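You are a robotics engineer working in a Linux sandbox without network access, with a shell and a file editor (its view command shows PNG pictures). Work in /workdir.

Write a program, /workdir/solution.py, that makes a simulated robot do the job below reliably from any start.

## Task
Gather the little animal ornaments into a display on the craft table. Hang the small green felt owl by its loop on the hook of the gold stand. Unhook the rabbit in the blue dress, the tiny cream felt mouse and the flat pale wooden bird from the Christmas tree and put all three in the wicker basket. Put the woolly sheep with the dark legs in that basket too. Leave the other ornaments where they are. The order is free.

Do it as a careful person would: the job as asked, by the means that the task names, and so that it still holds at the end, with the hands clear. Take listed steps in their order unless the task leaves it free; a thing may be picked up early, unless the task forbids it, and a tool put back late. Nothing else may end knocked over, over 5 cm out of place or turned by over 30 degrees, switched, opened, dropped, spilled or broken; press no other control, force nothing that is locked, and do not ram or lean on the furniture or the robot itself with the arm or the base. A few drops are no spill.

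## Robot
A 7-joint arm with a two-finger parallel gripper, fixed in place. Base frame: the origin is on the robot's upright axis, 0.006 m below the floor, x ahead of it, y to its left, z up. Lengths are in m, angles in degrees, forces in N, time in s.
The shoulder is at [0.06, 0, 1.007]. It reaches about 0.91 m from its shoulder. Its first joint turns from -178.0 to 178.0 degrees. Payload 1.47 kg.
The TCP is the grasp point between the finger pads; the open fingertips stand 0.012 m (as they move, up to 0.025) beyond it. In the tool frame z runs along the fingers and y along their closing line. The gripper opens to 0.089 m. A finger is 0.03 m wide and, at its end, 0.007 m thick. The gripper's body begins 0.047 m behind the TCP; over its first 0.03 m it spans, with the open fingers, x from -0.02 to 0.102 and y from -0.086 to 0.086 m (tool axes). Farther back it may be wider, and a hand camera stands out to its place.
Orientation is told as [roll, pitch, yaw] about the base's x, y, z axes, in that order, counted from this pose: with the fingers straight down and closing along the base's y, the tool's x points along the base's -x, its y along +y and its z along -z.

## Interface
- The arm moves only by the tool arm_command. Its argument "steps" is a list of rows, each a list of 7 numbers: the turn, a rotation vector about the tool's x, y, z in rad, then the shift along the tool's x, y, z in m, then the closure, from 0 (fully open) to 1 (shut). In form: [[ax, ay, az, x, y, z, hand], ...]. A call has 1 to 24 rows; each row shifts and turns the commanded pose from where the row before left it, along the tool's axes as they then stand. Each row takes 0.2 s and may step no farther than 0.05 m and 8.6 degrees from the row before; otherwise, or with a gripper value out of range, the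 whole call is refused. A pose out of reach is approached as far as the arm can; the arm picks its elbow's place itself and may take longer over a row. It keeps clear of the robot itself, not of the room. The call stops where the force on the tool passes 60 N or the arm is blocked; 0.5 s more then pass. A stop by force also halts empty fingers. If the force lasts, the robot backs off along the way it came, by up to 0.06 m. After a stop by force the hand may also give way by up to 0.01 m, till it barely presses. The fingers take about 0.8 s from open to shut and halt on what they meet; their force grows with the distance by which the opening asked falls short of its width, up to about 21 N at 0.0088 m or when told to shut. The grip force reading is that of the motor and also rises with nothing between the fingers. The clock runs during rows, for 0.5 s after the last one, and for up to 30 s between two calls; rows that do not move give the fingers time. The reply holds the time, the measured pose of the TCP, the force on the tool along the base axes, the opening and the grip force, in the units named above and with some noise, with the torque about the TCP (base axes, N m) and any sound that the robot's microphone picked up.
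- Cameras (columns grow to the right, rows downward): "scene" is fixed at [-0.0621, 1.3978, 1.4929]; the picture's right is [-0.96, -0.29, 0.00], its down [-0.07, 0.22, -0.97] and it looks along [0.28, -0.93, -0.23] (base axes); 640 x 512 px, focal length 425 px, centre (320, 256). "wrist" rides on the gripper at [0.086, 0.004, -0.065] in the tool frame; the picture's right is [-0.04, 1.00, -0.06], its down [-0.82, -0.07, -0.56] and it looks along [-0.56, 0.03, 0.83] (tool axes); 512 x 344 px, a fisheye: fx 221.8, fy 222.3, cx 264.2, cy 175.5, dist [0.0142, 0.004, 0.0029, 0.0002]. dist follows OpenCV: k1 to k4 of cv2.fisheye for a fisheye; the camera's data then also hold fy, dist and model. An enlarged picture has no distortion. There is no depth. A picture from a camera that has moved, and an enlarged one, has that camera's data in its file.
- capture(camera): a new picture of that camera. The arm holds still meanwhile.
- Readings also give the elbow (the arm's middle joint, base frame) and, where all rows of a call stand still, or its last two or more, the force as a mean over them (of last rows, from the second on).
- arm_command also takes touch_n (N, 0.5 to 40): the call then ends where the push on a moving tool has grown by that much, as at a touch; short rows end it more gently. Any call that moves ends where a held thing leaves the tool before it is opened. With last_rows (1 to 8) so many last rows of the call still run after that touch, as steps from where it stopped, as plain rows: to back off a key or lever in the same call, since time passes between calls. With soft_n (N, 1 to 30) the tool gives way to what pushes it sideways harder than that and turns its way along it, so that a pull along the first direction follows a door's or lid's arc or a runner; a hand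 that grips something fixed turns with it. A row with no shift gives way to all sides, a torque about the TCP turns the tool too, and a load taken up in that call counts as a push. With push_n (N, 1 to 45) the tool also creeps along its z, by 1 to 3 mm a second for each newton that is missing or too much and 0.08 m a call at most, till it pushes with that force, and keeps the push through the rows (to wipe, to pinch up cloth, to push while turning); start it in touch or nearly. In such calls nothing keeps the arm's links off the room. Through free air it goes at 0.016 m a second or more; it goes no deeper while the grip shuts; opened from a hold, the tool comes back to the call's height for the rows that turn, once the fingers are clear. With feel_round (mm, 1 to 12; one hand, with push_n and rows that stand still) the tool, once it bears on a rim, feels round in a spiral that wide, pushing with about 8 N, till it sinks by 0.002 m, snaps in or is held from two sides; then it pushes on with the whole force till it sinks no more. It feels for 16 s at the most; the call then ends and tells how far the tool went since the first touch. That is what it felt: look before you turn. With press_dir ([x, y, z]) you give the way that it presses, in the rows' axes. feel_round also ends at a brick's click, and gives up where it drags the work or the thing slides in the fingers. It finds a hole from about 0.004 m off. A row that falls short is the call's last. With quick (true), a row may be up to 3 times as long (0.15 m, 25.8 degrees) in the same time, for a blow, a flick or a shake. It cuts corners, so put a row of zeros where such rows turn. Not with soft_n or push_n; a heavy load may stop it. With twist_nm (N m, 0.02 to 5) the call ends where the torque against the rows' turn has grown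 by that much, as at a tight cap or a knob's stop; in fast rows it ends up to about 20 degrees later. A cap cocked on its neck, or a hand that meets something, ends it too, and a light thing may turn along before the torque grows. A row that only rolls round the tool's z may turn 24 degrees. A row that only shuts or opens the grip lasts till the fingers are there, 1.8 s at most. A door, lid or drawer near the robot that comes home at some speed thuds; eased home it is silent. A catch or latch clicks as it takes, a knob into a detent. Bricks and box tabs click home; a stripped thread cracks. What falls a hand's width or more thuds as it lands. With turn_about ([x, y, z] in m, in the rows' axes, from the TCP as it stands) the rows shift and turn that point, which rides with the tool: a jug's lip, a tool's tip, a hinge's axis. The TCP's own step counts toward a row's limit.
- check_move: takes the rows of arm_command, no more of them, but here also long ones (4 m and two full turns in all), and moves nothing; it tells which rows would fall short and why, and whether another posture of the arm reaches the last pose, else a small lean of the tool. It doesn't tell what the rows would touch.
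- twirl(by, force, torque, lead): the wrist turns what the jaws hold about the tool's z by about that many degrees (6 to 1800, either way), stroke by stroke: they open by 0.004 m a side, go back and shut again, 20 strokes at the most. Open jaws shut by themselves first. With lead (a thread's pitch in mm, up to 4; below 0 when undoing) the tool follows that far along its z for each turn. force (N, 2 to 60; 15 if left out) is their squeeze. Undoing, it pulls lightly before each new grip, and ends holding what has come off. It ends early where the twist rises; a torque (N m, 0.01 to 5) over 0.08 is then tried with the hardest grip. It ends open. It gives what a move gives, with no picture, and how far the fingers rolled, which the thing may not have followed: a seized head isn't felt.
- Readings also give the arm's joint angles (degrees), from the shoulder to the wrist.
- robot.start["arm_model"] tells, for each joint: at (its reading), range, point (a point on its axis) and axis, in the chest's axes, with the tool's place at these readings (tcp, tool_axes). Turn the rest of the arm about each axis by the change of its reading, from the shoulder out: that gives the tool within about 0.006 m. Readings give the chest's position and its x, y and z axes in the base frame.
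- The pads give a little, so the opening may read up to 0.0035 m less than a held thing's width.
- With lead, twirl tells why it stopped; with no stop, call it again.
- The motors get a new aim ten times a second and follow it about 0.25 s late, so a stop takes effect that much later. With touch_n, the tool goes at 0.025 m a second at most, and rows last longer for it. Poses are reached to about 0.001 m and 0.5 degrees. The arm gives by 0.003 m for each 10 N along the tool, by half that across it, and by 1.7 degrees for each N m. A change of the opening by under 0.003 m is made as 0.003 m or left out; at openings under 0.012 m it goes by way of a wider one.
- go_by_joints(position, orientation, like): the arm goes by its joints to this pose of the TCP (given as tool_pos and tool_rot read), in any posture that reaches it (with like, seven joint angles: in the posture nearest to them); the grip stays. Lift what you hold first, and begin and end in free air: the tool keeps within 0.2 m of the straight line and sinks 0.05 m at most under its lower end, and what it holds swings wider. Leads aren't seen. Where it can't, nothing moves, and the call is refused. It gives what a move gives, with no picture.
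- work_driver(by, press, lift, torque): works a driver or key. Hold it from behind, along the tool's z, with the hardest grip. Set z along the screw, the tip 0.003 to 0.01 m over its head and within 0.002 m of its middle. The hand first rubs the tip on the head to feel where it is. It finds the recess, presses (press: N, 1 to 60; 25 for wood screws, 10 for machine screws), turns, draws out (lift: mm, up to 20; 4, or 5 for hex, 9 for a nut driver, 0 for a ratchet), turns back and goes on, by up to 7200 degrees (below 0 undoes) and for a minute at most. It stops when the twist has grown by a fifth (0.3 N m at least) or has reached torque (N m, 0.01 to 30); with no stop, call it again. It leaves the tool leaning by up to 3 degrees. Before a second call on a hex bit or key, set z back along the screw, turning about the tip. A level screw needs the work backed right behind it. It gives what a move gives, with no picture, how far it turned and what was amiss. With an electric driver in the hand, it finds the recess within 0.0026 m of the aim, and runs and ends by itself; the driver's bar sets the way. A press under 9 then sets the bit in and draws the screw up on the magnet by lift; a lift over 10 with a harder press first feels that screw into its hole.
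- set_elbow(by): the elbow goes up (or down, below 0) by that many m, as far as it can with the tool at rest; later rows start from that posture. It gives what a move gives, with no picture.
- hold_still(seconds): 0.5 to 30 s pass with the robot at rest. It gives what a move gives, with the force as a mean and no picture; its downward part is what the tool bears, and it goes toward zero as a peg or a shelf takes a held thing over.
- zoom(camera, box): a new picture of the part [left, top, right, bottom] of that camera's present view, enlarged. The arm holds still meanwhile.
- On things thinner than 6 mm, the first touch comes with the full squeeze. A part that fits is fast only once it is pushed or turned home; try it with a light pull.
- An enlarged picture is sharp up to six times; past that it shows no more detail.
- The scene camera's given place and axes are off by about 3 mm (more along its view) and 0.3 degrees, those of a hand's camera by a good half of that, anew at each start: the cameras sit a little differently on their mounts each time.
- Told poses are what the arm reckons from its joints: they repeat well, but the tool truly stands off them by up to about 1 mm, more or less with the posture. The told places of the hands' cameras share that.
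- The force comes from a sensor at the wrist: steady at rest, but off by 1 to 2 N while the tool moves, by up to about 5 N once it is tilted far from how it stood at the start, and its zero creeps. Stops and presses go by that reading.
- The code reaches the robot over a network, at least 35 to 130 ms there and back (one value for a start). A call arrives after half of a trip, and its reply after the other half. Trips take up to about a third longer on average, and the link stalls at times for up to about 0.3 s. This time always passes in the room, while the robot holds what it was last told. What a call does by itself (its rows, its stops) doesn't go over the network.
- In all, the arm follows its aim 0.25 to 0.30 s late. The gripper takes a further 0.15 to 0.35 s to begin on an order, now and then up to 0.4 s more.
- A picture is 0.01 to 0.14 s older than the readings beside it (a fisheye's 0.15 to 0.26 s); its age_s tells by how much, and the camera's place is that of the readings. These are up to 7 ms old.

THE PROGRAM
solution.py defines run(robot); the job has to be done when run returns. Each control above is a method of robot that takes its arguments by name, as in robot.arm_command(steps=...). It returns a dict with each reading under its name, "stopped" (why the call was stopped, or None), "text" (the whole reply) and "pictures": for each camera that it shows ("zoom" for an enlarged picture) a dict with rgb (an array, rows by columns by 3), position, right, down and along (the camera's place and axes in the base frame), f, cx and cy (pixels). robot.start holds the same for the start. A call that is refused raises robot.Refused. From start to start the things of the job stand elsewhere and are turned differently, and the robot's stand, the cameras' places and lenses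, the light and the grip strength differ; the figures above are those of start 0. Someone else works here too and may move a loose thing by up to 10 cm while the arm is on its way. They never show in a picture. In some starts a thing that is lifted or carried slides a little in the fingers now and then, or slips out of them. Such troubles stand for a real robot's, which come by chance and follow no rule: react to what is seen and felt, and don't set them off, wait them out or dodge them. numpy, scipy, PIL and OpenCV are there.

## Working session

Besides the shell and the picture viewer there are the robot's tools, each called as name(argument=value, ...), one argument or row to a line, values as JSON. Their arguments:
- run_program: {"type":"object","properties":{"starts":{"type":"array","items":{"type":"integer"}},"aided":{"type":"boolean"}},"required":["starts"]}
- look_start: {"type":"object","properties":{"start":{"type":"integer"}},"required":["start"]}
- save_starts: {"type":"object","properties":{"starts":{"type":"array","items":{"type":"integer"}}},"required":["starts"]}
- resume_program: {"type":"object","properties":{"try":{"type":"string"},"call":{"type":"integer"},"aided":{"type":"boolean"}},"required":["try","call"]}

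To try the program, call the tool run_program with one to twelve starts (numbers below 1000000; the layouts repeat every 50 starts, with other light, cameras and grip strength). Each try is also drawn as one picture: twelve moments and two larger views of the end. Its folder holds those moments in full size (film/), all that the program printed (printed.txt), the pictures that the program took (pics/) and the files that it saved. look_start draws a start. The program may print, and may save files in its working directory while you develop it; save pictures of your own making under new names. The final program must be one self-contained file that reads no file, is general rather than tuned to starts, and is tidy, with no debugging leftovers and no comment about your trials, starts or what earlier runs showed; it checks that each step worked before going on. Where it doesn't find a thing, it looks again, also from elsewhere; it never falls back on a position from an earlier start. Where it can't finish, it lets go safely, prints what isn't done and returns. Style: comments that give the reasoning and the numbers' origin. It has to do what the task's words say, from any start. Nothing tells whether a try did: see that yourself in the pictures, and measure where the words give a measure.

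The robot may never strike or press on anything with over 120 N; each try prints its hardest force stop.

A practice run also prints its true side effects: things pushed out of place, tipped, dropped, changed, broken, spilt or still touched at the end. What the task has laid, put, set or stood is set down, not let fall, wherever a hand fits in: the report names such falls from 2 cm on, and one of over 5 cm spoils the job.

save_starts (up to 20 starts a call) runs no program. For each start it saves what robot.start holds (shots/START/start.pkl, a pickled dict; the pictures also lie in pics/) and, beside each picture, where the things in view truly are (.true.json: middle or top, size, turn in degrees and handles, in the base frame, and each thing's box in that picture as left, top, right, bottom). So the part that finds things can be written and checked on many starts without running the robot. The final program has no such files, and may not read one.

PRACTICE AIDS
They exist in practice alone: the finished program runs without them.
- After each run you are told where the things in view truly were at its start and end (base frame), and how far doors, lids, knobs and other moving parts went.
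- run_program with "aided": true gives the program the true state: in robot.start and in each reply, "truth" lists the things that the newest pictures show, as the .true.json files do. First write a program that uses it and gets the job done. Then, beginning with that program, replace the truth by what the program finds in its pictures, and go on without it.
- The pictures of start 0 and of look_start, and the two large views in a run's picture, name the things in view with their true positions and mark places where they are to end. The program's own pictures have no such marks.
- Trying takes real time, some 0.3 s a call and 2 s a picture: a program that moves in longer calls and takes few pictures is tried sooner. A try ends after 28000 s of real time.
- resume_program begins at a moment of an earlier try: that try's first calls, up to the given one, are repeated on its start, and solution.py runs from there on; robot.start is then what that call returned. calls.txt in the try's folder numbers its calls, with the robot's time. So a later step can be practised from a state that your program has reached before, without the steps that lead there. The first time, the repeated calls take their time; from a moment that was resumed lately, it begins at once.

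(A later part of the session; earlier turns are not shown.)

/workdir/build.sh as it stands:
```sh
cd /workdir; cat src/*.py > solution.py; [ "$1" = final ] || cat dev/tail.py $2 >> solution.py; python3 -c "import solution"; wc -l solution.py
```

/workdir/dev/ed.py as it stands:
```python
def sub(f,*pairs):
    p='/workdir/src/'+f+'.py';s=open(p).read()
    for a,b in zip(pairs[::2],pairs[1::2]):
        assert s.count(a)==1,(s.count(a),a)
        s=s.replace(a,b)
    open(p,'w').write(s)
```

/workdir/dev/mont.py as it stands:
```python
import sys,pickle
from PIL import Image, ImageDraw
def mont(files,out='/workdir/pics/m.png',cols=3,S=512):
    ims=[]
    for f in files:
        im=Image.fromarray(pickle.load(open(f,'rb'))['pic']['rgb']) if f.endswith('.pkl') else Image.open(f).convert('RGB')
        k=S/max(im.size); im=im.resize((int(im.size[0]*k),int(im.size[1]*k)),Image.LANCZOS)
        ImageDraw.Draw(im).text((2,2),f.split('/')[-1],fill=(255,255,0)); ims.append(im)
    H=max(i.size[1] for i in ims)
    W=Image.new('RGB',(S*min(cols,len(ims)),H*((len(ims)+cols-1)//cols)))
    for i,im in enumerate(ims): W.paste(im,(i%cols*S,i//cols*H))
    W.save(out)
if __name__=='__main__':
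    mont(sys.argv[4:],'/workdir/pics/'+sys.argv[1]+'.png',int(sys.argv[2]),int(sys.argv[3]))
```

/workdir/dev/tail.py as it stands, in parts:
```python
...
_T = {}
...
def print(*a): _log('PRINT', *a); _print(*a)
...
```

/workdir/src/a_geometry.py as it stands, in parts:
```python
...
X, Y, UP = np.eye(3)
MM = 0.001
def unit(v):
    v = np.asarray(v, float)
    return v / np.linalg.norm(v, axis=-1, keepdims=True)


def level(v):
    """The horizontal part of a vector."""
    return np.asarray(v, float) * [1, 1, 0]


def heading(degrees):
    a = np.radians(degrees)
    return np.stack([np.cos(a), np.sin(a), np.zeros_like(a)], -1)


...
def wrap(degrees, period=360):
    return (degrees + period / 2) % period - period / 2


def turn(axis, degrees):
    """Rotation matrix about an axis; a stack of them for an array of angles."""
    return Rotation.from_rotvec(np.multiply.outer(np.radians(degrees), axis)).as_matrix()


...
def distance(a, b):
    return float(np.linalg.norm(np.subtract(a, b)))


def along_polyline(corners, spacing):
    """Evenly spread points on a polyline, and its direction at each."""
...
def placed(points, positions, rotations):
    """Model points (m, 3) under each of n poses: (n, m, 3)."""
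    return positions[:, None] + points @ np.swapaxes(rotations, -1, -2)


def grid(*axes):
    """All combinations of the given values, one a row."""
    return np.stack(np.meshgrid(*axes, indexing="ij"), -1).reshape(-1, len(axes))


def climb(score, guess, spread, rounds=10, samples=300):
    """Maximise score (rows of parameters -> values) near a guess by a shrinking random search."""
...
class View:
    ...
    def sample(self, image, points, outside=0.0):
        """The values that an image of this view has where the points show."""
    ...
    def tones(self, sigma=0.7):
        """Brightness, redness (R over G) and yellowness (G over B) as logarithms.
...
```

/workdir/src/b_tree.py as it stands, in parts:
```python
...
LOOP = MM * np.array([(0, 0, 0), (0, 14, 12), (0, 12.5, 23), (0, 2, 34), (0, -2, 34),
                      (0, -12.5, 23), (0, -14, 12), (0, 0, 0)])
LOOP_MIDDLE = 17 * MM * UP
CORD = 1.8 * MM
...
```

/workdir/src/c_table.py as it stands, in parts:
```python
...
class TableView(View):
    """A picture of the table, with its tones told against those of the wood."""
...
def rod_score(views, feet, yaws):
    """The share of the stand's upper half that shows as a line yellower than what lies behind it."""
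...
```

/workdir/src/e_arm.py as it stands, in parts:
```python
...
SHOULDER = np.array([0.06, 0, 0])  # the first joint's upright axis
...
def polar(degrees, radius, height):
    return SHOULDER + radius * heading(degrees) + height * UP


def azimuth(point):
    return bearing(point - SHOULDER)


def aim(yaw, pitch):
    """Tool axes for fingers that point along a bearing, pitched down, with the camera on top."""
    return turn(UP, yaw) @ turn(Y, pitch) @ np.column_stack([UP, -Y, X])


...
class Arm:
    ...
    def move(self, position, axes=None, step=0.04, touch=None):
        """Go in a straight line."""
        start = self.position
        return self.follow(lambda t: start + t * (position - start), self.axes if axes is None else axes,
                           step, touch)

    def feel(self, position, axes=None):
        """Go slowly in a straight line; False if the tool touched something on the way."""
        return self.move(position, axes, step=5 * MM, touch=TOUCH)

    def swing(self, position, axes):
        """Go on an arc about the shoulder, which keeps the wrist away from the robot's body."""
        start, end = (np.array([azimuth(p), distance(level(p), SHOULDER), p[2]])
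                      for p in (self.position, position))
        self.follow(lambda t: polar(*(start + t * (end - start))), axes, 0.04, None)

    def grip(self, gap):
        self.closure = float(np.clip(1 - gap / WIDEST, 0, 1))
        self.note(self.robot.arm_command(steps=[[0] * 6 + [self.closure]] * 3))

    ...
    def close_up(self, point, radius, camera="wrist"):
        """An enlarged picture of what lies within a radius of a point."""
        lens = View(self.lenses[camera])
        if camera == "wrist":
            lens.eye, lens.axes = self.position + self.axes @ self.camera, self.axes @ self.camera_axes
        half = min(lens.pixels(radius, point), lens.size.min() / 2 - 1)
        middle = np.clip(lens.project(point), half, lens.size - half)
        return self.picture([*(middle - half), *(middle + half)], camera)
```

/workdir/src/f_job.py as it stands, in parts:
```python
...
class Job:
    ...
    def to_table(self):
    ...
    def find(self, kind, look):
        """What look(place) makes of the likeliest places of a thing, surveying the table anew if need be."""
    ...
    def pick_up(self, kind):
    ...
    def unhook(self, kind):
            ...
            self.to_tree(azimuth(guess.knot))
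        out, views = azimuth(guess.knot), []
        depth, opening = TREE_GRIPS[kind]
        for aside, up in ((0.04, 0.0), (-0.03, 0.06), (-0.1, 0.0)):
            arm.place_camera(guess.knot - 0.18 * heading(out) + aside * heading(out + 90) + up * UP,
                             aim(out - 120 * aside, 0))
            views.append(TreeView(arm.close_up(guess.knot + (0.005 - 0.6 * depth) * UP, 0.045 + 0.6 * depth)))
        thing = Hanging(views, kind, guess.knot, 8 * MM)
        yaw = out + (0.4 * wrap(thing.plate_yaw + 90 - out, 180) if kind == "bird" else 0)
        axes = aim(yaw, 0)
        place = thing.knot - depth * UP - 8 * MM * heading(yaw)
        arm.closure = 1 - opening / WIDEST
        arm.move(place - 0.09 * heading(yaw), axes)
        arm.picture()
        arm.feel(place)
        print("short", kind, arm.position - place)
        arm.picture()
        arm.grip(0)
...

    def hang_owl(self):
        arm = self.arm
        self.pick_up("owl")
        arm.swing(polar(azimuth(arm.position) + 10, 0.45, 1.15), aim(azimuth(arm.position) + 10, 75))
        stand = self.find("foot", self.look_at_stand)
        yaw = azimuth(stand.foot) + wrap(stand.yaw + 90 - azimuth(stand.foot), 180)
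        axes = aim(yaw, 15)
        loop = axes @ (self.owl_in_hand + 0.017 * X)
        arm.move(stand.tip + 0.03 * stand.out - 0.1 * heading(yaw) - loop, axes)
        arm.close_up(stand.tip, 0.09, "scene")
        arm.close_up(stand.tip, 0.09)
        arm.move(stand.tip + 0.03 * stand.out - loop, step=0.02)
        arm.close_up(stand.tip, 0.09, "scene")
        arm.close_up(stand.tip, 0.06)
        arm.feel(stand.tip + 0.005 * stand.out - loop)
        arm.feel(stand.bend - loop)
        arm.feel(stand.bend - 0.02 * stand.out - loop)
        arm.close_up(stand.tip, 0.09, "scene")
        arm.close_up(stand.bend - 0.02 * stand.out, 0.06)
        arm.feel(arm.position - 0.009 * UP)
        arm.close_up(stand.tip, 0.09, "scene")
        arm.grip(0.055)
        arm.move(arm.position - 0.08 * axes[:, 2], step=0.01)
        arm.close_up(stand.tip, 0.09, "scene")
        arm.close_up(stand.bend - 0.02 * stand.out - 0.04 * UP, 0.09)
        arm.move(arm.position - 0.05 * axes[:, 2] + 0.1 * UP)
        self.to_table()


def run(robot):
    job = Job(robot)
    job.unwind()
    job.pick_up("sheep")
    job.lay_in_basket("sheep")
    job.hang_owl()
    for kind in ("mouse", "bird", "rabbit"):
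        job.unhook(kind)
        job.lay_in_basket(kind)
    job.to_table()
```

run_program(
  starts=[50,14],
  aided=true,
)

```text
start 50: the program ran to its end; ended at 276 s after 177 calls; force stops 0; side effects: none; picture: runs/010_start50/film.png
truly, at the start (base frame, m): felt owl ornament middle [0.327, 0.456, 0.779], turned 54.0 degrees; display stand hook top [0.444, 0.634, 1.068], turned -121.0 degrees; wicker basket middle [0.071, 0.564, 0.814], turned 137.0 degrees; felt rabbit ornament middle [0.587, -0.119, 1.596], turned -39.0 degrees; felt mouse ornament middle [0.556, -0.043, 1.524], turned -39.0 degrees; felt sheep ornament middle [0.273, 0.346, 0.779], turned 56.0 degrees; large lace bow middle [0.443, -0.175, 1.133], turned -39.0 degrees; large ribbon bow middle [0.474, -0.251, 1.245], turned -39.0 degrees; teal paper honeycomb ball middle [0.662, 0.172, 1.309], turned -39.0 degrees; pink paper honeycomb drop middle [0.511, -0.239, 1.07], turned -39.0 degrees; knitted skate ornament middle [0.543, -0.292, 1.331], turned -39.0 degrees
truly, at the end (base frame, m): felt owl ornament middle [0.442, 0.637, 1.029], turned 167.0 degrees; display stand hook top [0.444, 0.634, 1.068], turned -121.0 degrees; wooden bird ornament middle [0.12, 0.513, 0.806], turned 144.0 degrees; wicker basket middle [0.072, 0.566, 0.814], turned 137.0 degrees; felt rabbit ornament middle [0.587, -0.117, 1.596], turned -38.0 degrees; felt mouse ornament middle [0.035, 0.598, 0.787], turned 33.0 degrees; felt sheep ornament middle [0.082, 0.546, 0.786], turned 140.0 degrees; felt bird ornament middle [0.634, -0.1, 1.717], turned -39.0 degrees; mint bauble middle [0.637, 0.006, 1.591], turned -39.0 degrees; small bead garland middle [0.704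, -0.129, 1.491]; small gold bauble middle [0.686, -0.158, 1.75], turned -39.0 degrees; mottled silver bauble middle [0.685, -0.261, 1.478], turned -39.0 degrees; knitted skate ornament middle [0.543, -0.292, 1.331], turned -39.0 degrees; felt dove ornament middle [0.639, 0.009, 1.815], turned -39.0 degrees; large ribbon bow middle [0.474, -0.251, 1.245], turned -39.0 degrees; olive bauble middle [0.836, -0.14, 1.614], turned -39.0 degrees
truly, parts that move: right table drawer slides from 0 (shut) to 320 (open) mm: 0 at the start, 0 to 0 on the way, 0 at the end; green fold-out ornament cover turns from 0 (shut) to 355 (open) degrees: -0 at the start, -0 to -0 on the way, -0 at the end
laid sheep [ 0.    -0.     0.012]
short mouse [ 0.001 -0.001  0.001]
laid mouse [ 0.    -0.     0.004]
short bird [-0.008  0.003  0.001]
laid bird [0.    0.    0.021]
short rabbit [-0.023  0.004  0.001]
ion.py", line 938, in run
    try: _run(_Spy(robot))
         ~~~~^^^^^^^^^^^^^
  File "solution.py", line 886, in run
    job.unhook(kind)
    ~~~~~~~~~~^^^^^^
  File "solution.py", line 847, in unhook
    raise Trouble("the fingers shut on nothing")
<run_path>.Trouble: the fingers shut on nothing

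start 14: the program ran to its end; ended at 288 s after 177 calls; force stops 0; side effects: none; picture: runs/010_start14/film.png
truly, at the start (base frame, m): felt owl ornament middle [0.571, 0.015, 0.766], turned -2.0 degrees; display stand hook top [0.803, 0.018, 1.055], turned 163.0 degrees; wooden bird ornament middle [0.267, -0.451, 1.384], turned -93.0 degrees; wicker basket middle [0.535, 0.295, 0.799], turned 103.0 degrees; felt rabbit ornament middle [0.261, -0.536, 1.582], turned -93.0 degrees; felt mouse ornament middle [0.304, -0.466, 1.51], turned -92.0 degrees; felt sheep ornament middle [0.449, -0.009, 0.765], turned 0.0 degrees
truly, at the end (base frame, m): felt owl ornament middle [0.783, -0.05, 1.008], turned 99.0 degrees; display stand hook top [0.803, 0.018, 1.055], turned 163.0 degrees; wooden bird ornament middle [0.483, 0.328, 0.792], turned 19.0 degrees; wicker basket middle [0.536, 0.296, 0.799], turned 102.0 degrees; felt rabbit ornament middle [0.261, -0.536, 1.582], turned -93.0 degrees; felt mouse ornament middle [0.548, 0.351, 0.769], turned -175.0 degrees; felt sheep ornament middle [0.536, 0.275, 0.773], turned 104.0 degrees; felt bird ornament middle [0.304, -0.562, 1.703], turned -93.0 degrees; mint bauble middle [0.391, -0.502, 1.577], turned -93.0 degrees; small bead garland middle [0.323, -0.636, 1.478]; small gold bauble middle [0.288, -0.639, 1.736], turned -93.0 degrees; mottled silver bauble middle [0.205, -0.699, 1.465], turned -93.0 degrees; knitted skate ornament middle [0.095, -0.604, 1.318], turned -93.0 degrees; felt dove ornament middle [0.395, -0.502, 1.802], turned -93.0 degrees; large ribbon bow middle [0.088, -0.524, 1.232], turned -93.0 degrees; olive bauble middle [0.392, -0.749, 1.6], turned -93.0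 degrees
truly, parts that move: green fold-out ornament cover turns from 0 (shut) to 355 (open) degrees: -0 at the start, -0 to -0 on the way, -0 at the end; brown fold-out ornament cover turns from 0 (shut) to 355 (open) degrees: 354.8 at the start, 354.8 to 354.8 on the way, 354.8 at the end
laid sheep [ 0.    -0.     0.014]
short mouse [-0.001 -0.     0.001]
laid mouse [-0.001  0.     0.004]
short bird [-0.002  0.009 -0.001]
laid bird [-0.    -0.     0.027]
short rabbit [-0.016  0.035  0.002]
ion.py", line 938, in run
    try: _run(_Spy(robot))
         ~~~~^^^^^^^^^^^^^
  File "solution.py", line 886, in run
    job.unhook(kind)
    ~~~~~~~~~~^^^^^^
  File "solution.py", line 847, in unhook
    raise Trouble("the fingers shut on nothing")
<run_path>.Trouble: the fingers shut on nothing
```

```bash
cd /workdir; cat > dev/lg.sh <<'E'
sed -e 's/; the commanded pose now lies.*//' -e 's/stopped in row/row/' -e 's/  */ /g' /workdir/runs/$1/log.txt | grep -v '^ [ F]*\(File\|~\|self\|\^\)'
E
sh dev/lg.sh 010_start14 | grep -E 'hang_owl|Stand|unhook|Hanging'; r=runs/010_start14; python3 dev/mont.py m 5 400 $r/*hang_owl*.pkl $(ls $r/*unhook*.pkl | tail -12 | sed -n '4,11p') $(ls runs/010_start50/*unhook*.pkl | tail -3| head -2)
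```

```text
50 hang_owl:853 t84 [0.497 0.107 1.149] [ 49 -19 -28 109 -11 74 9] [-0.4 -0.3 0.7] 0.0164
 FIT Stand score=0.89 foot=[ 0.793 -0.024 0.753] yaw=73.41 out=[0.285 0.958 0. ] tip=[0.814 0.049 1.059] bend=[0.811 0.039 1.051]
57 hang_owl:858 t93 [0.705 0.114 1.022] [ 19 12 -2 115 -118 36 134] [ 0. -1.7 2.2] 0.0164
60 hang_owl:861 t95 [0.801 0.084 1.021] [ 15 28 -6 93 -116 27 130] [ 0.1 -1.5 2.2] 0.0164
63 hang_owl:864 t97 [0.794 0.059 1.021] [ 13 26 -7 96 -120 26 133] [-0.2 -1.6 2.2] 0.0164
64 hang_owl:865 t98 [0.789 0.045 1.013] [ 12 25 -7 97 -124 25 136] [-0.2 -1.5 2.5] 0.0164
65 hang_owl:866 t100 [0.784 0.025 1.013] [ 10 24 -7 99 -128 24 139] [ 0.2 -1.4 2.3] 0.0164
68 hang_owl:869 t101 [0.784 0.025 1.005] [ 10 25 -7 99 -129 25 141] [ 0. -1.7 4. ] 0.0164
70 hang_owl:871 t104 [0.784 0.025 1.004] [ 10 25 -7 99 -129 25 141] [-0.3 -1.6 2.3] 0.0548
71 hang_owl:872 t106 [0.71 0.048 1.024] [ 14 10 -5 116 -127 30 139] [ 0. -1.7 2.3] 0.0548
74 hang_owl:875 t108 [0.663 0.061 1.138] [ 14 -6 -5 120 -106 26 115] [ 0.2 -1.4 2.3] 0.0548
 FIT Hanging kind=mouse knot=[ 0.306 -0.467 1.509] plate_yaw=157.27 loop_yaw=125.32 body=0.76 loop=0.44
 FIT Hanging kind=mouse knot=[ 0.305 -0.555 1.708] plate_yaw=234.57 loop_yaw=93.64 body=0.49 loop=0.23
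95 unhook:827 t133 [ 0.275 -0.352 1.422] [-21 -50 -18 124 -82 33 64] [ 0.9 -1.1 1.6] 0.0888
97 unhook:827 t135 [ 0.224 -0.38 1.482] [ -8 -54 -29 113 -68 32 38] [ 0.6 -1.6 1.6] 0.0888
99 unhook:827 t136 [ 0.171 -0.407 1.421] [ -3 -69 -39 122 -66 27 23] [ 0.5 -1.7 1.9] 0.0888
 FIT Hanging kind=mouse knot=[ 0.306 -0.467 1.51 ] plate_yaw=135.26 loop_yaw=133.82 body=0.62 loop=0.57
101 unhook:835 t138 [ 0.261 -0.381 1.486] [-12 -46 -26 111 -71 32 47] [ 0.8 -1.6 1.6] 0.0448
103 unhook:837 t143 [ 0.302 -0.461 1.486] [ -4 -32 -40 99 -70 22 48] [ 0.8 -1.3 1.6] 0.0448
105 unhook:840 t145 [ 0.302 -0.461 1.486] [ -4 -32 -40 99 -70 22 48] [ 0.7 -1.8 2.3] 0.0128
106 unhook:842 t146 [ 0.302 -0.461 1.497] [ -2 -31 -41 97 -68 24 45] [ 0.7 -1.4 1.6] 0.0128
107 unhook:843 t149 [ 0.267 -0.424 1.498] [ -8 -40 -33 104 -69 28 44] [ 0.8 -1.4 1.3] 0.0128
109 unhook:845 t152 [ 0.244 -0.38 1.498] [-10 -48 -26 109 -70 34 44] [ 1. -1.4 1.5] 0.0128
 FIT Hanging kind=bird knot=[ 0.268 -0.451 1.378] plate_yaw=167.35 loop_yaw=130.23 body=0.8 loop=0.39
 FIT Hanging kind=bird knot=[ 0.393 -0.502 1.578] plate_yaw=88.95 loop_yaw=130.13 body=0.64 loop=0.55
129 unhook:827 t207 [ 0.246 -0.333 1.291] [ -20 -66 -21 148 -102 40 80] [ 1.1 -1.4 1.2] 0.0888
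131 unhook:827 t209 [ 0.192 -0.359 1.349] [-16 -72 -32 139 -89 30 53] [ 1. -1.5 1.4] 0.0888
133 unhook:827 t212 [ 0.135 -0.383 1.291] [-14 -87 -46 145 -82 24 29] [ 0.7 -1.5 1.9] 0.0888
 FIT Hanging kind=bird knot=[ 0.267 -0.448 1.381] plate_yaw=168.18 loop_yaw=131.53 body=0.91 loop=0.89
135 unhook:835 t213 [ 0.249 -0.351 1.368] [-21 -54 -14 133 -94 49 78] [ 0.8 -0.9 0.9] 0.0548
137 unhook:837 t218 [ 0.264 -0.431 1.366] [ -18 -42 -26 124 -102 41 83] [ 0.1 -0.3 0.9] 0.0548 row 19: TOUCH
139 unhook:840 t220 [ 0.264 -0.431 1.365] [ -17 -42 -26 124 -102 41 83] [ 1.3 -1. 1. ] 0.0048
140 unhook:842 t221 [ 0.264 -0.431 1.377] [ -17 -42 -26 123 -100 41 81] [ 1.1 -1. 0.8] 0.0048
141 unhook:843 t224 [ 0.23 -0.393 1.376] [-20 -51 -22 129 -96 44 76] [ 1.3 -1. 0.9] 0.0048
143 unhook:845 t227 [ 0.221 -0.344 1.377] [-20 -59 -15 134 -92 50 72] [ 1.2 -1.1 1. ] 0.0048
 FIT Hanging kind=rabbit knot=[ 0.258 -0.536 1.629] plate_yaw=161.88 loop_yaw=171.68 body=0.49 loop=0.5
 FIT Hanging kind=rabbit knot=[ 0.258 -0.536 1.63 ] plate_yaw=86.76 loop_yaw=169.99 body=0.51 loop=0.38
163 unhook:827 t270 [ 0.244 -0.417 1.542] [-18 -33 -24 95 -69 38 48] [ 0.7 -0.9 1.2] 0.0888
165 unhook:827 t272 [ 0.191 -0.439 1.6 ] [ -1 -34 -37 80 -54 40 23] [ 1.2 -1.5 1.1] 0.0888
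167 unhook:827 t273 [ 0.131 -0.459 1.542] [ 2 -51 -40 92 -52 36 12] [ 0.7 -1.6 1.8] 0.0888
 FIT Hanging kind=rabbit knot=[ 0.257 -0.535 1.628] plate_yaw=32.85 loop_yaw=172.02 body=0.43 loop=0.81
169 unhook:835 t275 [ 0.224 -0.443 1.545] [-12 -34 -33 94 -63 32 38] [ 1.2 -1.1 1.2] 0.0748
171 unhook:837 t278 [ 0.239 -0.493 1.548] [ -4 -26 -44 86 -57 27 34] [-0.6 0.2 0.9] 0.0748 row 13: TOUCH
173 unhook:840 t281 [ 0.239 -0.493 1.548] [ -5 -26 -44 86 -57 27 35] [ 1. -1.2 1.3] 0.0
174 unhook:842 t282 [ 0.239 -0.493 1.56 ] [ -3 -25 -45 83 -55 28 32] [ 1. -1.3 1.1] 0.0
175 unhook:843 t285 [ 0.19 -0.485 1.56 ] [ -5 -32 -43 86 -55 30 28] [ 0.9 -1.3 1.4] 0.0
177 unhook:845 t288 [ 0.172 -0.439 1.559] [-13 -39 -33 93 -58 34 30] [ 1.1 -1.2 1.4] 0.0
 job.unhook(kind)
```

View /workdir/pics/m.png

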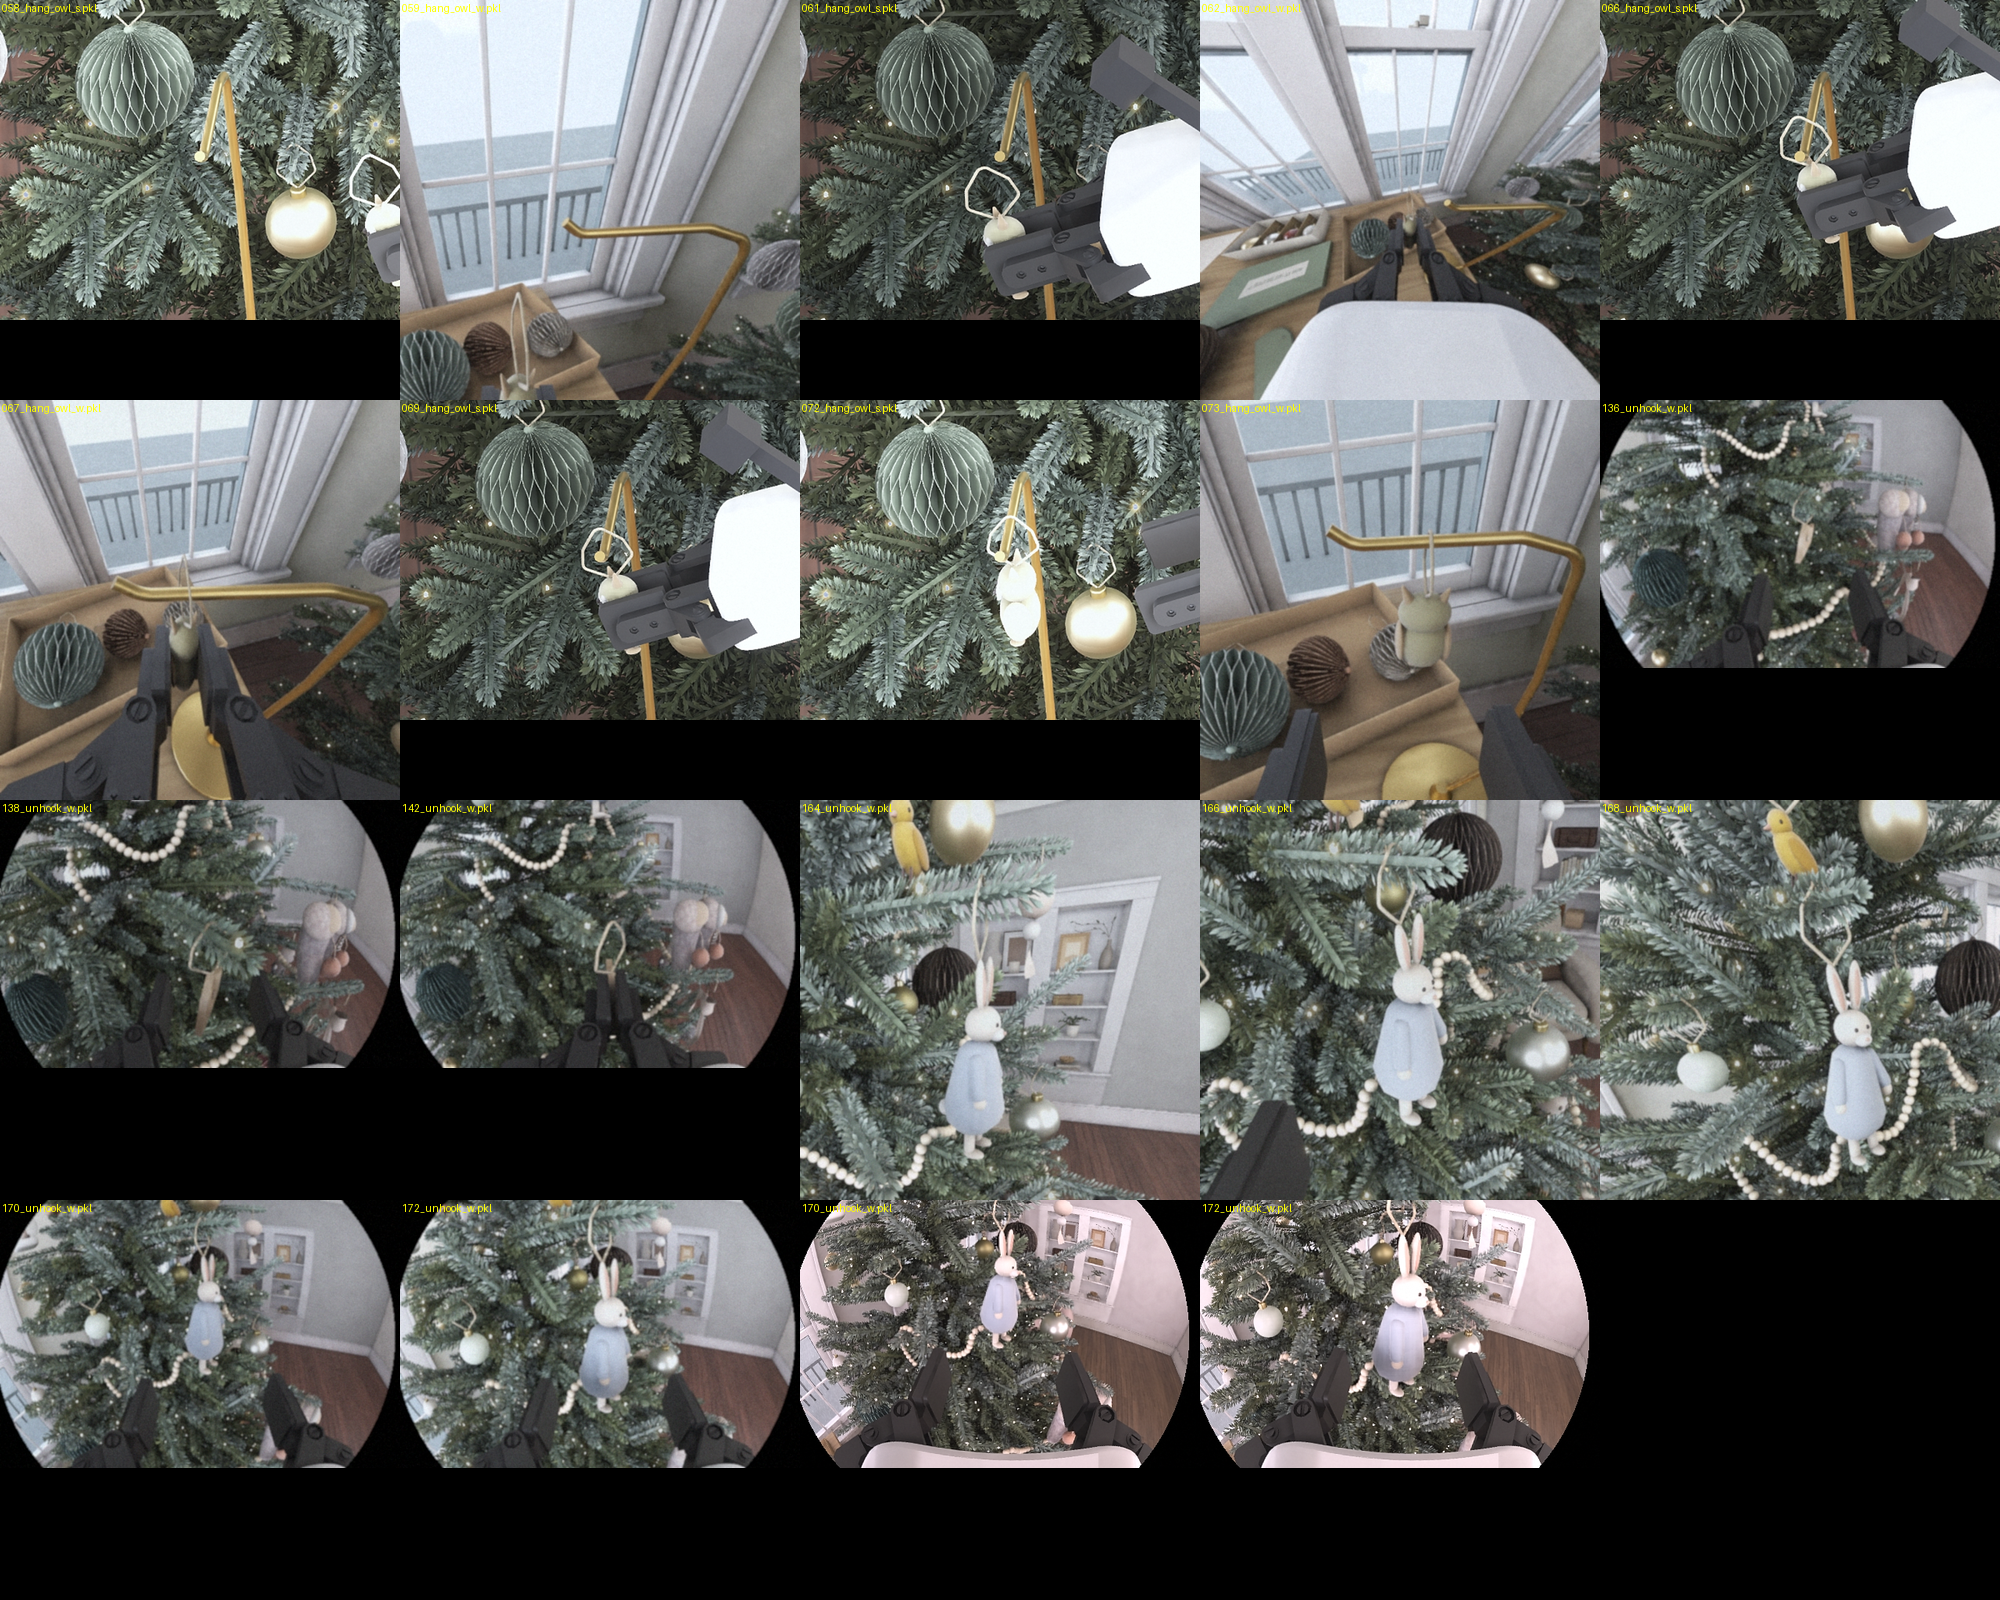

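```bash
cd /workdir; cat > src/d_owl.py <<'E'


# ----------------------------------------------------------------------------
# Seeing the owl's loop in the hand
# ----------------------------------------------------------------------------


class LoopView(View):
    """A picture told in the tool's frame, in which the held owl stands still.

    With an earlier picture from the same fixed camera, only what has changed is kept.
    """

    def __init__(self, picture, position, axes, before=None):
        super().__init__(picture)
        self.eye, self.axes = axes.T @ (self.eye - position), axes.T @ self.axes
        self.marks = self.tones() * [1, 2, 2]
        if before is not None:
            self.marks -= before.tones() * [1, 2, 2]

    def cord(self, points, directions):
        """Evidence (0..1) for a line that differs from both its sides in the same way."""
        aside = CORD * unit(np.cross(points - self.eye, directions) + 1e-9)
        middle, left, right = (self.sample(self.marks, points + k * aside) for k in (0, 1, -1))
        return np.tanh(np.sqrt(((middle - left) * (middle - right)).sum(-1).clip(0)) / 0.4)


class HeldLoop:
    """The loop's knot and axes in the tool's frame, fitted near where it was last known to be."""

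    def __init__(self, views, knot, axes):
        points, directions = along_polyline(LOOP, 3 * MM)

        def pose(rows):
            R = Rotation.from_rotvec(np.radians(rows[:, 3:])).as_matrix() @ axes
            return knot + axes @ LOOP_MIDDLE + rows[:, :3] - R @ LOOP_MIDDLE, R

        def seen(rows):
            knots, R = pose(rows)
            return np.array([view.cord(placed(points, knots, R), placed(directions, 0 * knots, R)).mean(1)
                             for view in views])

        def score(rows):
            # The slight pull to the last known pose settles what the pictures leave open.
            return seen(rows).mean(0) - 0.03 * np.linalg.norm(rows / ([0.01] * 3 + [30] * 3), axis=1)

        steps = MM * np.arange(-15, 15.1, 1.5)
        rows = grid(steps, steps[6:-6], steps, [0], np.arange(-36, 37, 12), [0])
        best, _ = climb(score, rows[np.argsort(-score(rows))[:30]], [1.5 * MM] * 3 + [6] * 3, rounds=14)
        (self.knot,), (self.axes,) = pose(best[None])
        self.seen = seen(best[None])[:, 0]
        self.change = best[:3] / MM
        self.turned = best[3:]
E
cd dev; python3 - <<'E'
from ed import *
sub('e_arm',"lens.size.min() / 2 - 1)","110)  # wider boxes come out with too little detail")
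s=open('../src/c_table.py').read()
s+='''
    def offset_in(self, view):
        """Where a view from another camera shows the stand, against where it was measured; and how clearly."""
        across = view.axes[:, :2].T

        def score(rows):
            return rod_score([view], self.foot + rows @ across, np.full(len(rows), self.yaw))

        rows = grid(*[MM * np.arange(-30, 31, 1.5)] * 2)
        best, value = climb(score, rows[np.argmax(score(rows))], [MM, MM], rounds=4)
        return best @ across, value
'''
open('../src/c_table.py','w').write(s)
s=open('../src/f_job.py').read()
a=s.index('    def hang_owl');b=s.index('def run(')
s=s[:a]+'''    def hang_owl(self):
        arm = self.arm
        self.pick_up("owl")
        self.to_table()
        stand = self.find("foot", self.look_at_stand)
        out = azimuth(stand.tip)
        yaw = out + wrap(stand.yaw + 90 - out, 180)
        backdrop = TableView(arm.close_up(stand.tip, 0.08, "scene"))
        offset, clarity = stand.offset_in(backdrop)
        print("scene", offset, clarity)
        knot, axes = self.owl_in_hand, np.column_stack([Y, UP, X])

        def measure():
            views = [LoopView(arm.close_up(stand.tip, 0.08, "scene"), arm.position + offset, arm.axes, backdrop),
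                     LoopView(arm.close_up(arm.position + arm.axes @ (knot + axes @ LOOP_MIDDLE), 0.028),
                              arm.position, arm.axes)]
            loop = HeldLoop(views, knot, axes)
            return loop.knot, loop.axes

        def holding(point, height):
            """The tool pose in which the upright loop has the point so high over its knot."""
            R = aim(yaw, 0) @ Rotation.align_vectors([X], [axes[:, 2]])[0].as_matrix()
            return point - height * UP - R @ knot, R

        place, R = holding(stand.tip + 0.03 * stand.out, 17 * MM)
        arm.swing(polar(out, distance(level(place), SHOULDER) - 0.15, place[2] + 0.2), aim(out, 30))
        arm.swing(polar(out, distance(level(place), SHOULDER) - 0.15, place[2]), aim(out, 0))
        arm.move(place - 0.08 * heading(yaw), R)
        arm.move(place, step=0.02)
        knot, axes = measure()
        arm.feel(*holding(stand.tip + 0.02 * stand.out, 18 * MM))
        knot, axes = measure()
        arm.feel(*holding(stand.tip + 0.004 * stand.out, 18 * MM))
        arm.feel(*holding(stand.bend, 16 * MM))
        arm.feel(*holding(stand.bend - 0.015 * stand.out, 18 * MM))
        knot, axes = measure()
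        arm.feel(*holding(stand.bend - 0.015 * stand.out, 29 * MM))
        measure()
        for gap in (0.022, 0.028, 0.034, 0.055):
            arm.grip(gap)
        arm.move(arm.position - 0.08 * heading(yaw), step=0.01)
        for _ in range(4):
            arm.close_up(stand.bend - 0.02 * stand.out - 0.04 * UP, 0.09)
            owl, hook = _T["felt owl ornament"], _T["display stand hook"]
            print("owl", turn(UP, hook["yaw"] - 90).T @ (np.array(owl["centre"]) - hook["top"]), wrap(owl["yaw"] - hook["yaw"] - 90, 180), owl.get("tilt"))
            arm.robot.hold_still(seconds=10)
        arm.move(arm.position - 0.05 * heading(yaw))
        arm.swing(polar(out, distance(level(place), SHOULDER) - 0.15, place[2]), aim(out, 0))
        arm.swing(polar(out, distance(level(place), SHOULDER) - 0.15, place[2] + 0.2), aim(out, 30))
        self.to_table()


'''+s[b:]
open('../src/f_job.py','w').write(s)
sub('f_job','''        yaw = out + (0.4 * wrap(thing.plate_yaw + 90 - out, 180) if kind == "bird" else 0)
''','''        yaw = out + np.clip(wrap(thing.loop_yaw - out, 180), -40, 40)
        if kind == "bird":
            yaw += 0.4 * wrap(thing.plate_yaw + 90 - yaw, 180)
''')
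E
cd ..; sh build.sh
```

```text
1028 solution.py
```

run_program(
  starts=[14,21,53,10],
  aided=true,
)

```text
start 14: the program ran to its end; ended at 347 s after 195 calls; force stops 0; side effects: rabbit is still touched; picture: runs/011_start14/film.png
truly, at the start (base frame, m): felt owl ornament middle [0.571, 0.015, 0.766], turned -2.0 degrees; display stand hook top [0.803, 0.018, 1.055], turned 163.0 degrees; wooden bird ornament middle [0.267, -0.451, 1.384], turned -93.0 degrees; wicker basket middle [0.535, 0.295, 0.799], turned 103.0 degrees; felt rabbit ornament middle [0.261, -0.536, 1.582], turned -93.0 degrees; felt mouse ornament middle [0.304, -0.466, 1.51], turned -92.0 degrees; felt sheep ornament middle [0.449, -0.009, 0.765], turned 0.0 degrees
truly, at the end (base frame, m): felt owl ornament middle [0.784, -0.039, 0.819], turned 26.0 degrees; display stand hook top [0.803, 0.018, 1.055], turned 163.0 degrees; wooden bird ornament middle [0.554, 0.228, 0.792], turned 109.0 degrees; wicker basket middle [0.537, 0.296, 0.799], turned 102.0 degrees; felt rabbit ornament middle [0.197, -0.447, 1.465], turned 114.0 degrees; felt mouse ornament middle [0.537, 0.342, 0.773], turned 169.0 degrees; felt sheep ornament middle [0.535, 0.276, 0.773], turned 96.0 degrees; mint bauble middle [0.391, -0.502, 1.577], turned -93.0 degrees; felt bird ornament middle [0.304, -0.562, 1.703], turned -93.0 degrees; small bead garland middle [0.323, -0.636, 1.478]; knitted skate ornament middle [0.095, -0.604, 1.318], turned -93.0 degrees; large ribbon bow middle [0.088, -0.524, 1.232], turned -93.0 degrees; mottled silver bauble middle [0.205, -0.699, 1.465], turned -93.0 degrees; small gold bauble middle [0.288, -0.639, 1.736], turned -93.0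 degrees; felt dove ornament middle [0.395, -0.502, 1.802], turned -93.0 degrees; large lace bow middle [0.131, -0.454, 1.119], turned -93.0 degrees
truly, parts that move: green fold-out ornament cover turns from 0 (shut) to 355 (open) degrees: -0 at the start, -0 to -0 on the way, -0 at the end; brown fold-out ornament cover turns from 0 (shut) to 355 (open) degrees: 354.8 at the start, 354.8 to 354.8 on the way, 354.8 at the end
laid sheep [0.    0.001 0.014]
scene [ 0.    -0.002  0.004] 0.7772084474563599
owl [-0.009 -0.001 -0.04 ] 21.0 0
owl [-0.032 -0.    -0.04 ] 21.0 0
owl [-0.067 -0.001 -0.045] 21.0 0
owl [-0.06   0.002 -0.236] -47.0 36
short mouse [-0.001 -0.001  0.001]
laid mouse [-0.     0.     0.004]
short bird [ 0.001 -0.     0.001]
laid bird [ 0.    -0.     0.015]
short rabbit [ 0.  0. -0.]
t * (end - start))), axes, 0.04, None)
    ~~~~~~~~~~~^^^^^^^^^^^^^^^^^^^^^^^^^^^^^^^^^^^^^^^^^^^^^^^^^^^^^^^^^^^^^^^^^
  File "solution.py", line 605, in follow
    raise Trouble(stopped)
<run_path>.Trouble: stopped in row 5: the held thing left the tool; the commanded pose is now the measured one

start 21: the program ran to its end; ended at 373 s after 211 calls; force stops 0; side effects: none; picture: runs/011_start21/film.png
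truly, at the start (base frame, m): felt owl ornament middle [0.396, 0.401, 0.768], turned 49.0 degrees; display stand hook top [0.509, 0.559, 1.057], turned -150.0 degrees; wooden bird ornament middle [0.543, -0.135, 1.386], turned -44.0 degrees; wicker basket middle [0.181, 0.522, 0.802], turned -69.0 degrees; felt rabbit ornament middle [0.602, -0.196, 1.584], turned -44.0 degrees; felt mouse ornament middle [0.578, -0.117, 1.512], turned -44.0 degrees; felt sheep ornament middle [0.332, 0.296, 0.767], turned 51.0 degrees; large lace bow middle [0.453, -0.238, 1.121], turned -44.0 degrees; large ribbon bow middle [0.477, -0.317, 1.234], turned -44.0 degrees; teal paper honeycomb ball middle [0.703, 0.087, 1.297], turned -44.0 degrees; pink paper honeycomb drop middle [0.515, -0.309, 1.058], turned -44.0 degrees; knitted skate ornament middle [0.542, -0.365, 1.32], turned -44.0 degrees
truly, at the end (base frame, m): felt owl ornament middle [0.506, 0.565, 1.018], turned 153.0 degrees; display stand hook top [0.509, 0.559, 1.057], turned -150.0 degrees; wooden bird ornament middle [0.205, 0.448, 0.795], turned 114.0 degrees; wicker basket middle [0.181, 0.522, 0.802], turned -69.0 degrees; felt rabbit ornament middle [0.173, 0.556, 0.795], turned 44.0 degrees; felt mouse ornament middle [0.225, 0.483, 0.771], turned -179.0 degrees; felt sheep ornament middle [0.168, 0.567, 0.775], turned 112.0 degrees; teal paper honeycomb ball middle [0.703, 0.087, 1.297], turned -44.0 degrees; bauble middle [0.712, 0.25, 1.038], turned -44.0 degrees
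truly, parts that move: right table drawer slides from 0 (shut) to 320 (open) mm: 0 at the start, 0 to 0 on the way, 0 at the end; green fold-out ornament cover turns from 0 (shut) to 355 (open) degrees: -0 at the start, -0 to -0 on the way, -0 at the end; brown fold-out ornament cover turns from 0 (shut) to 355 (open) degrees: 354.8 at the start, 354.8 to 354.8 on the way, 354.8 at the end
laid sheep [-0.001 -0.001  0.016]
scene [0.009 0.    0.004] 0.6113588809967041
owl [ 0.007 -0.    -0.039] 33.0 1
owl [ 0.007 -0.    -0.039] 33.0 1
owl [ 0.007 -0.    -0.039] 33.0 1
owl [ 0.007 -0.    -0.039] 33.0 1
short mouse [-0.001  0.     0.001]
laid mouse [ 0.    -0.001  0.003]
short bird [ 0.001 -0.001 -0.   ]
laid bird [ 0.001 -0.     0.016]
short rabbit [-0.    -0.001  0.   ]
laid rabbit [ 0.    -0.     0.029]

start 53: the program ran to its end; ended at 351 s after 195 calls; force stops 1, the hardest at 72 N; side effects: rabbit is still touched; picture: runs/011_start53/film.png
truly, at the start (base frame, m): felt owl ornament middle [0.524, 0.017, 0.772], turned 4.0 degrees; display stand hook top [0.719, 0.054, 1.061], turned -158.0 degrees; wicker basket middle [0.461, 0.336, 0.807], turned -65.0 degrees; felt rabbit ornament middle [0.268, -0.561, 1.589], turned -87.0 degrees; felt mouse ornament middle [0.303, -0.487, 1.517], turned -87.0 degrees; felt sheep ornament middle [0.405, -0.019, 0.771], turned 5.0 degrees
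truly, at the end (base frame, m): felt owl ornament middle [0.713, 0.057, 1.022], turned 147.0 degrees; display stand hook top [0.715, 0.054, 1.061], turned -157.0 degrees; wooden bird ornament middle [0.483, 0.272, 0.799], turned 102.0 degrees; wicker basket middle [0.462, 0.337, 0.807], turned -65.0 degrees; felt rabbit ornament middle [0.257, -0.535, 1.603], turned -126.0 degrees; felt mouse ornament middle [0.494, 0.308, 0.779], turned 169.0 degrees; felt sheep ornament middle [0.452, 0.345, 0.779], turned 117.0 degrees; mint bauble middle [0.394, -0.515, 1.584], turned -87.0 degrees; felt bird ornament middle [0.312, -0.583, 1.709], turned -87.0 degrees; small bead garland middle [0.338, -0.655, 1.484]; small gold bauble middle [0.304, -0.661, 1.743], turned -87.0 degrees; mottled silver bauble middle [0.227, -0.729, 1.471], turned -87.0 degrees; felt dove ornament middle [0.397, -0.514, 1.808], turned -87.0 degrees; knitted skate ornament middle [0.109, -0.644, 1.324], turned -87.0 degrees; olive bauble middle [0.418, -0.76, 1.606], turned -87.0 degrees; wooden carousel ornament middle [0.338, -0.646, 1.885], turned -87.0 degrees
truly, parts that move: green fold-out ornament cover turns from 0 (shut) to 355 (open) degrees: -0 at the start, -0 to -0 on the way, -0 at the end; brown fold-out ornament cover turns from 0 (shut) to 355 (open) degrees: 354.8 at the start, 354.8 to 354.8 on the way, 354.8 at the end
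laid sheep [ 0.    -0.     0.015]
scene [-0.011 -0.     0.006] 0.8620455265045166
owl [ 0.004  0.001 -0.039] 34.0 1
owl [ 0.004  0.001 -0.039] 34.0 1
owl [ 0.004  0.001 -0.039] 34.0 1
owl [ 0.004  0.001 -0.039] 34.0 1
short mouse [ 0.    -0.    -0.002]
laid mouse [0.001 0.001 0.001]
short bird [ 0. -0. -0.]
laid bird [-0.001  0.     0.016]
short rabbit [ 0.001  0.001 -0.   ]
^^^^^^^^^^^^^^^^^^^^^^^^^^^^^^^^^^^^^^^^^^^^^^^^^^^^^^^^^^^^^^
  File "solution.py", line 605, in follow
    raise Trouble(stopped)
<run_path>.Trouble: stopped in row 3: the force on the tool passed its limit at 72 N (the readings are from after the stop); the commanded pose is now the measured one

start 10: the program ran to its end; ended at 229 s after 133 calls; force stops 0; side effects: mouse is still touched; picture: runs/011_start10/film.png
truly, at the start (base frame, m): felt owl ornament middle [0.41, 0.587, 0.781], turned 50.0 degrees; display stand hook top [0.491, 0.744, 1.069], turned -114.0 degrees; wooden bird ornament middle [0.592, 0.059, 1.398], turned -40.0 degrees; wicker basket middle [0.181, 0.68, 0.816], turned -14.0 degrees; felt rabbit ornament middle [0.656, 0.003, 1.597], turned -40.0 degrees; felt mouse ornament middle [0.626, 0.079, 1.525], turned -40.0 degrees; felt sheep ornament middle [0.352, 0.473, 0.779], turned 52.0 degrees; large lace bow middle [0.511, -0.051, 1.133], turned -40.0 degrees; large ribbon bow middle [0.54, -0.128, 1.246], turned -40.0 degrees; pink paper honeycomb drop middle [0.577, -0.117, 1.071], turned -40.0 degrees; knitted skate ornament middle [0.608, -0.17, 1.332], turned -40.0 degrees; white paper honeycomb drop middle [0.569, -0.229, 1.056], turned -40.0 degrees; large bead garland middle [0.733, -0.123, 1.23]
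truly, at the end (base frame, m): felt owl ornament middle [0.481, 0.747, 1.03], turned 176.0 degrees; display stand hook top [0.491, 0.744, 1.069], turned -114.0 degrees; wooden bird ornament middle [0.592, 0.059, 1.398], turned -40.0 degrees; wicker basket middle [0.181, 0.68, 0.816], turned -14.0 degrees; felt rabbit ornament middle [0.656, 0.003, 1.597], turned -40.0 degrees; felt mouse ornament middle [0.135, 0.691, 0.976], turned -101.0 degrees; felt sheep ornament middle [0.197, 0.672, 0.787], turned 154.0 degrees; small green fold-out paper ornament middle [0.252, 0.956, 0.767], turned -123.0 degrees; green fold-out ornament cover middle [0.249, 0.98, 0.769], turned to -0.0 degrees (shut 0.0, open 355.0)
truly, parts that move: right table drawer slides from 0 (shut) to 320 (open) mm: 0 at the start, 0 to 0 on the way, 0 at the end; green fold-out ornament cover turns from 0 (shut) to 355 (open) degrees: -0 at the start, -0 to -0 on the way, -0 at the end
laid sheep [-0.001 -0.001  0.015]
scene [-0.003  0.001 -0.006] 0.8731213212013245
owl [ 0.01   0.001 -0.039] 20.0 1
owl [ 0.01   0.001 -0.039] 20.0 1
owl [ 0.01   0.001 -0.039] 20.0 1
owl [ 0.01   0.001 -0.039] 20.0 1
short mouse [0. 0. 0.]
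~~~~~~~^^^^^^^^^^^^^^^^^^^^^^^^^^^^^^^^^^^^^^^^^^^^^^^^^^^^^^^^^^^^^^^^^^^^^^^^^^^^^^^
                       step, touch)
                       ^^^^^^^^^^^^
  File "solution.py", line 608, in follow
    raise Trouble("the arm fell short of a pose")
<run_path>.Trouble: the arm fell short of a pose
```

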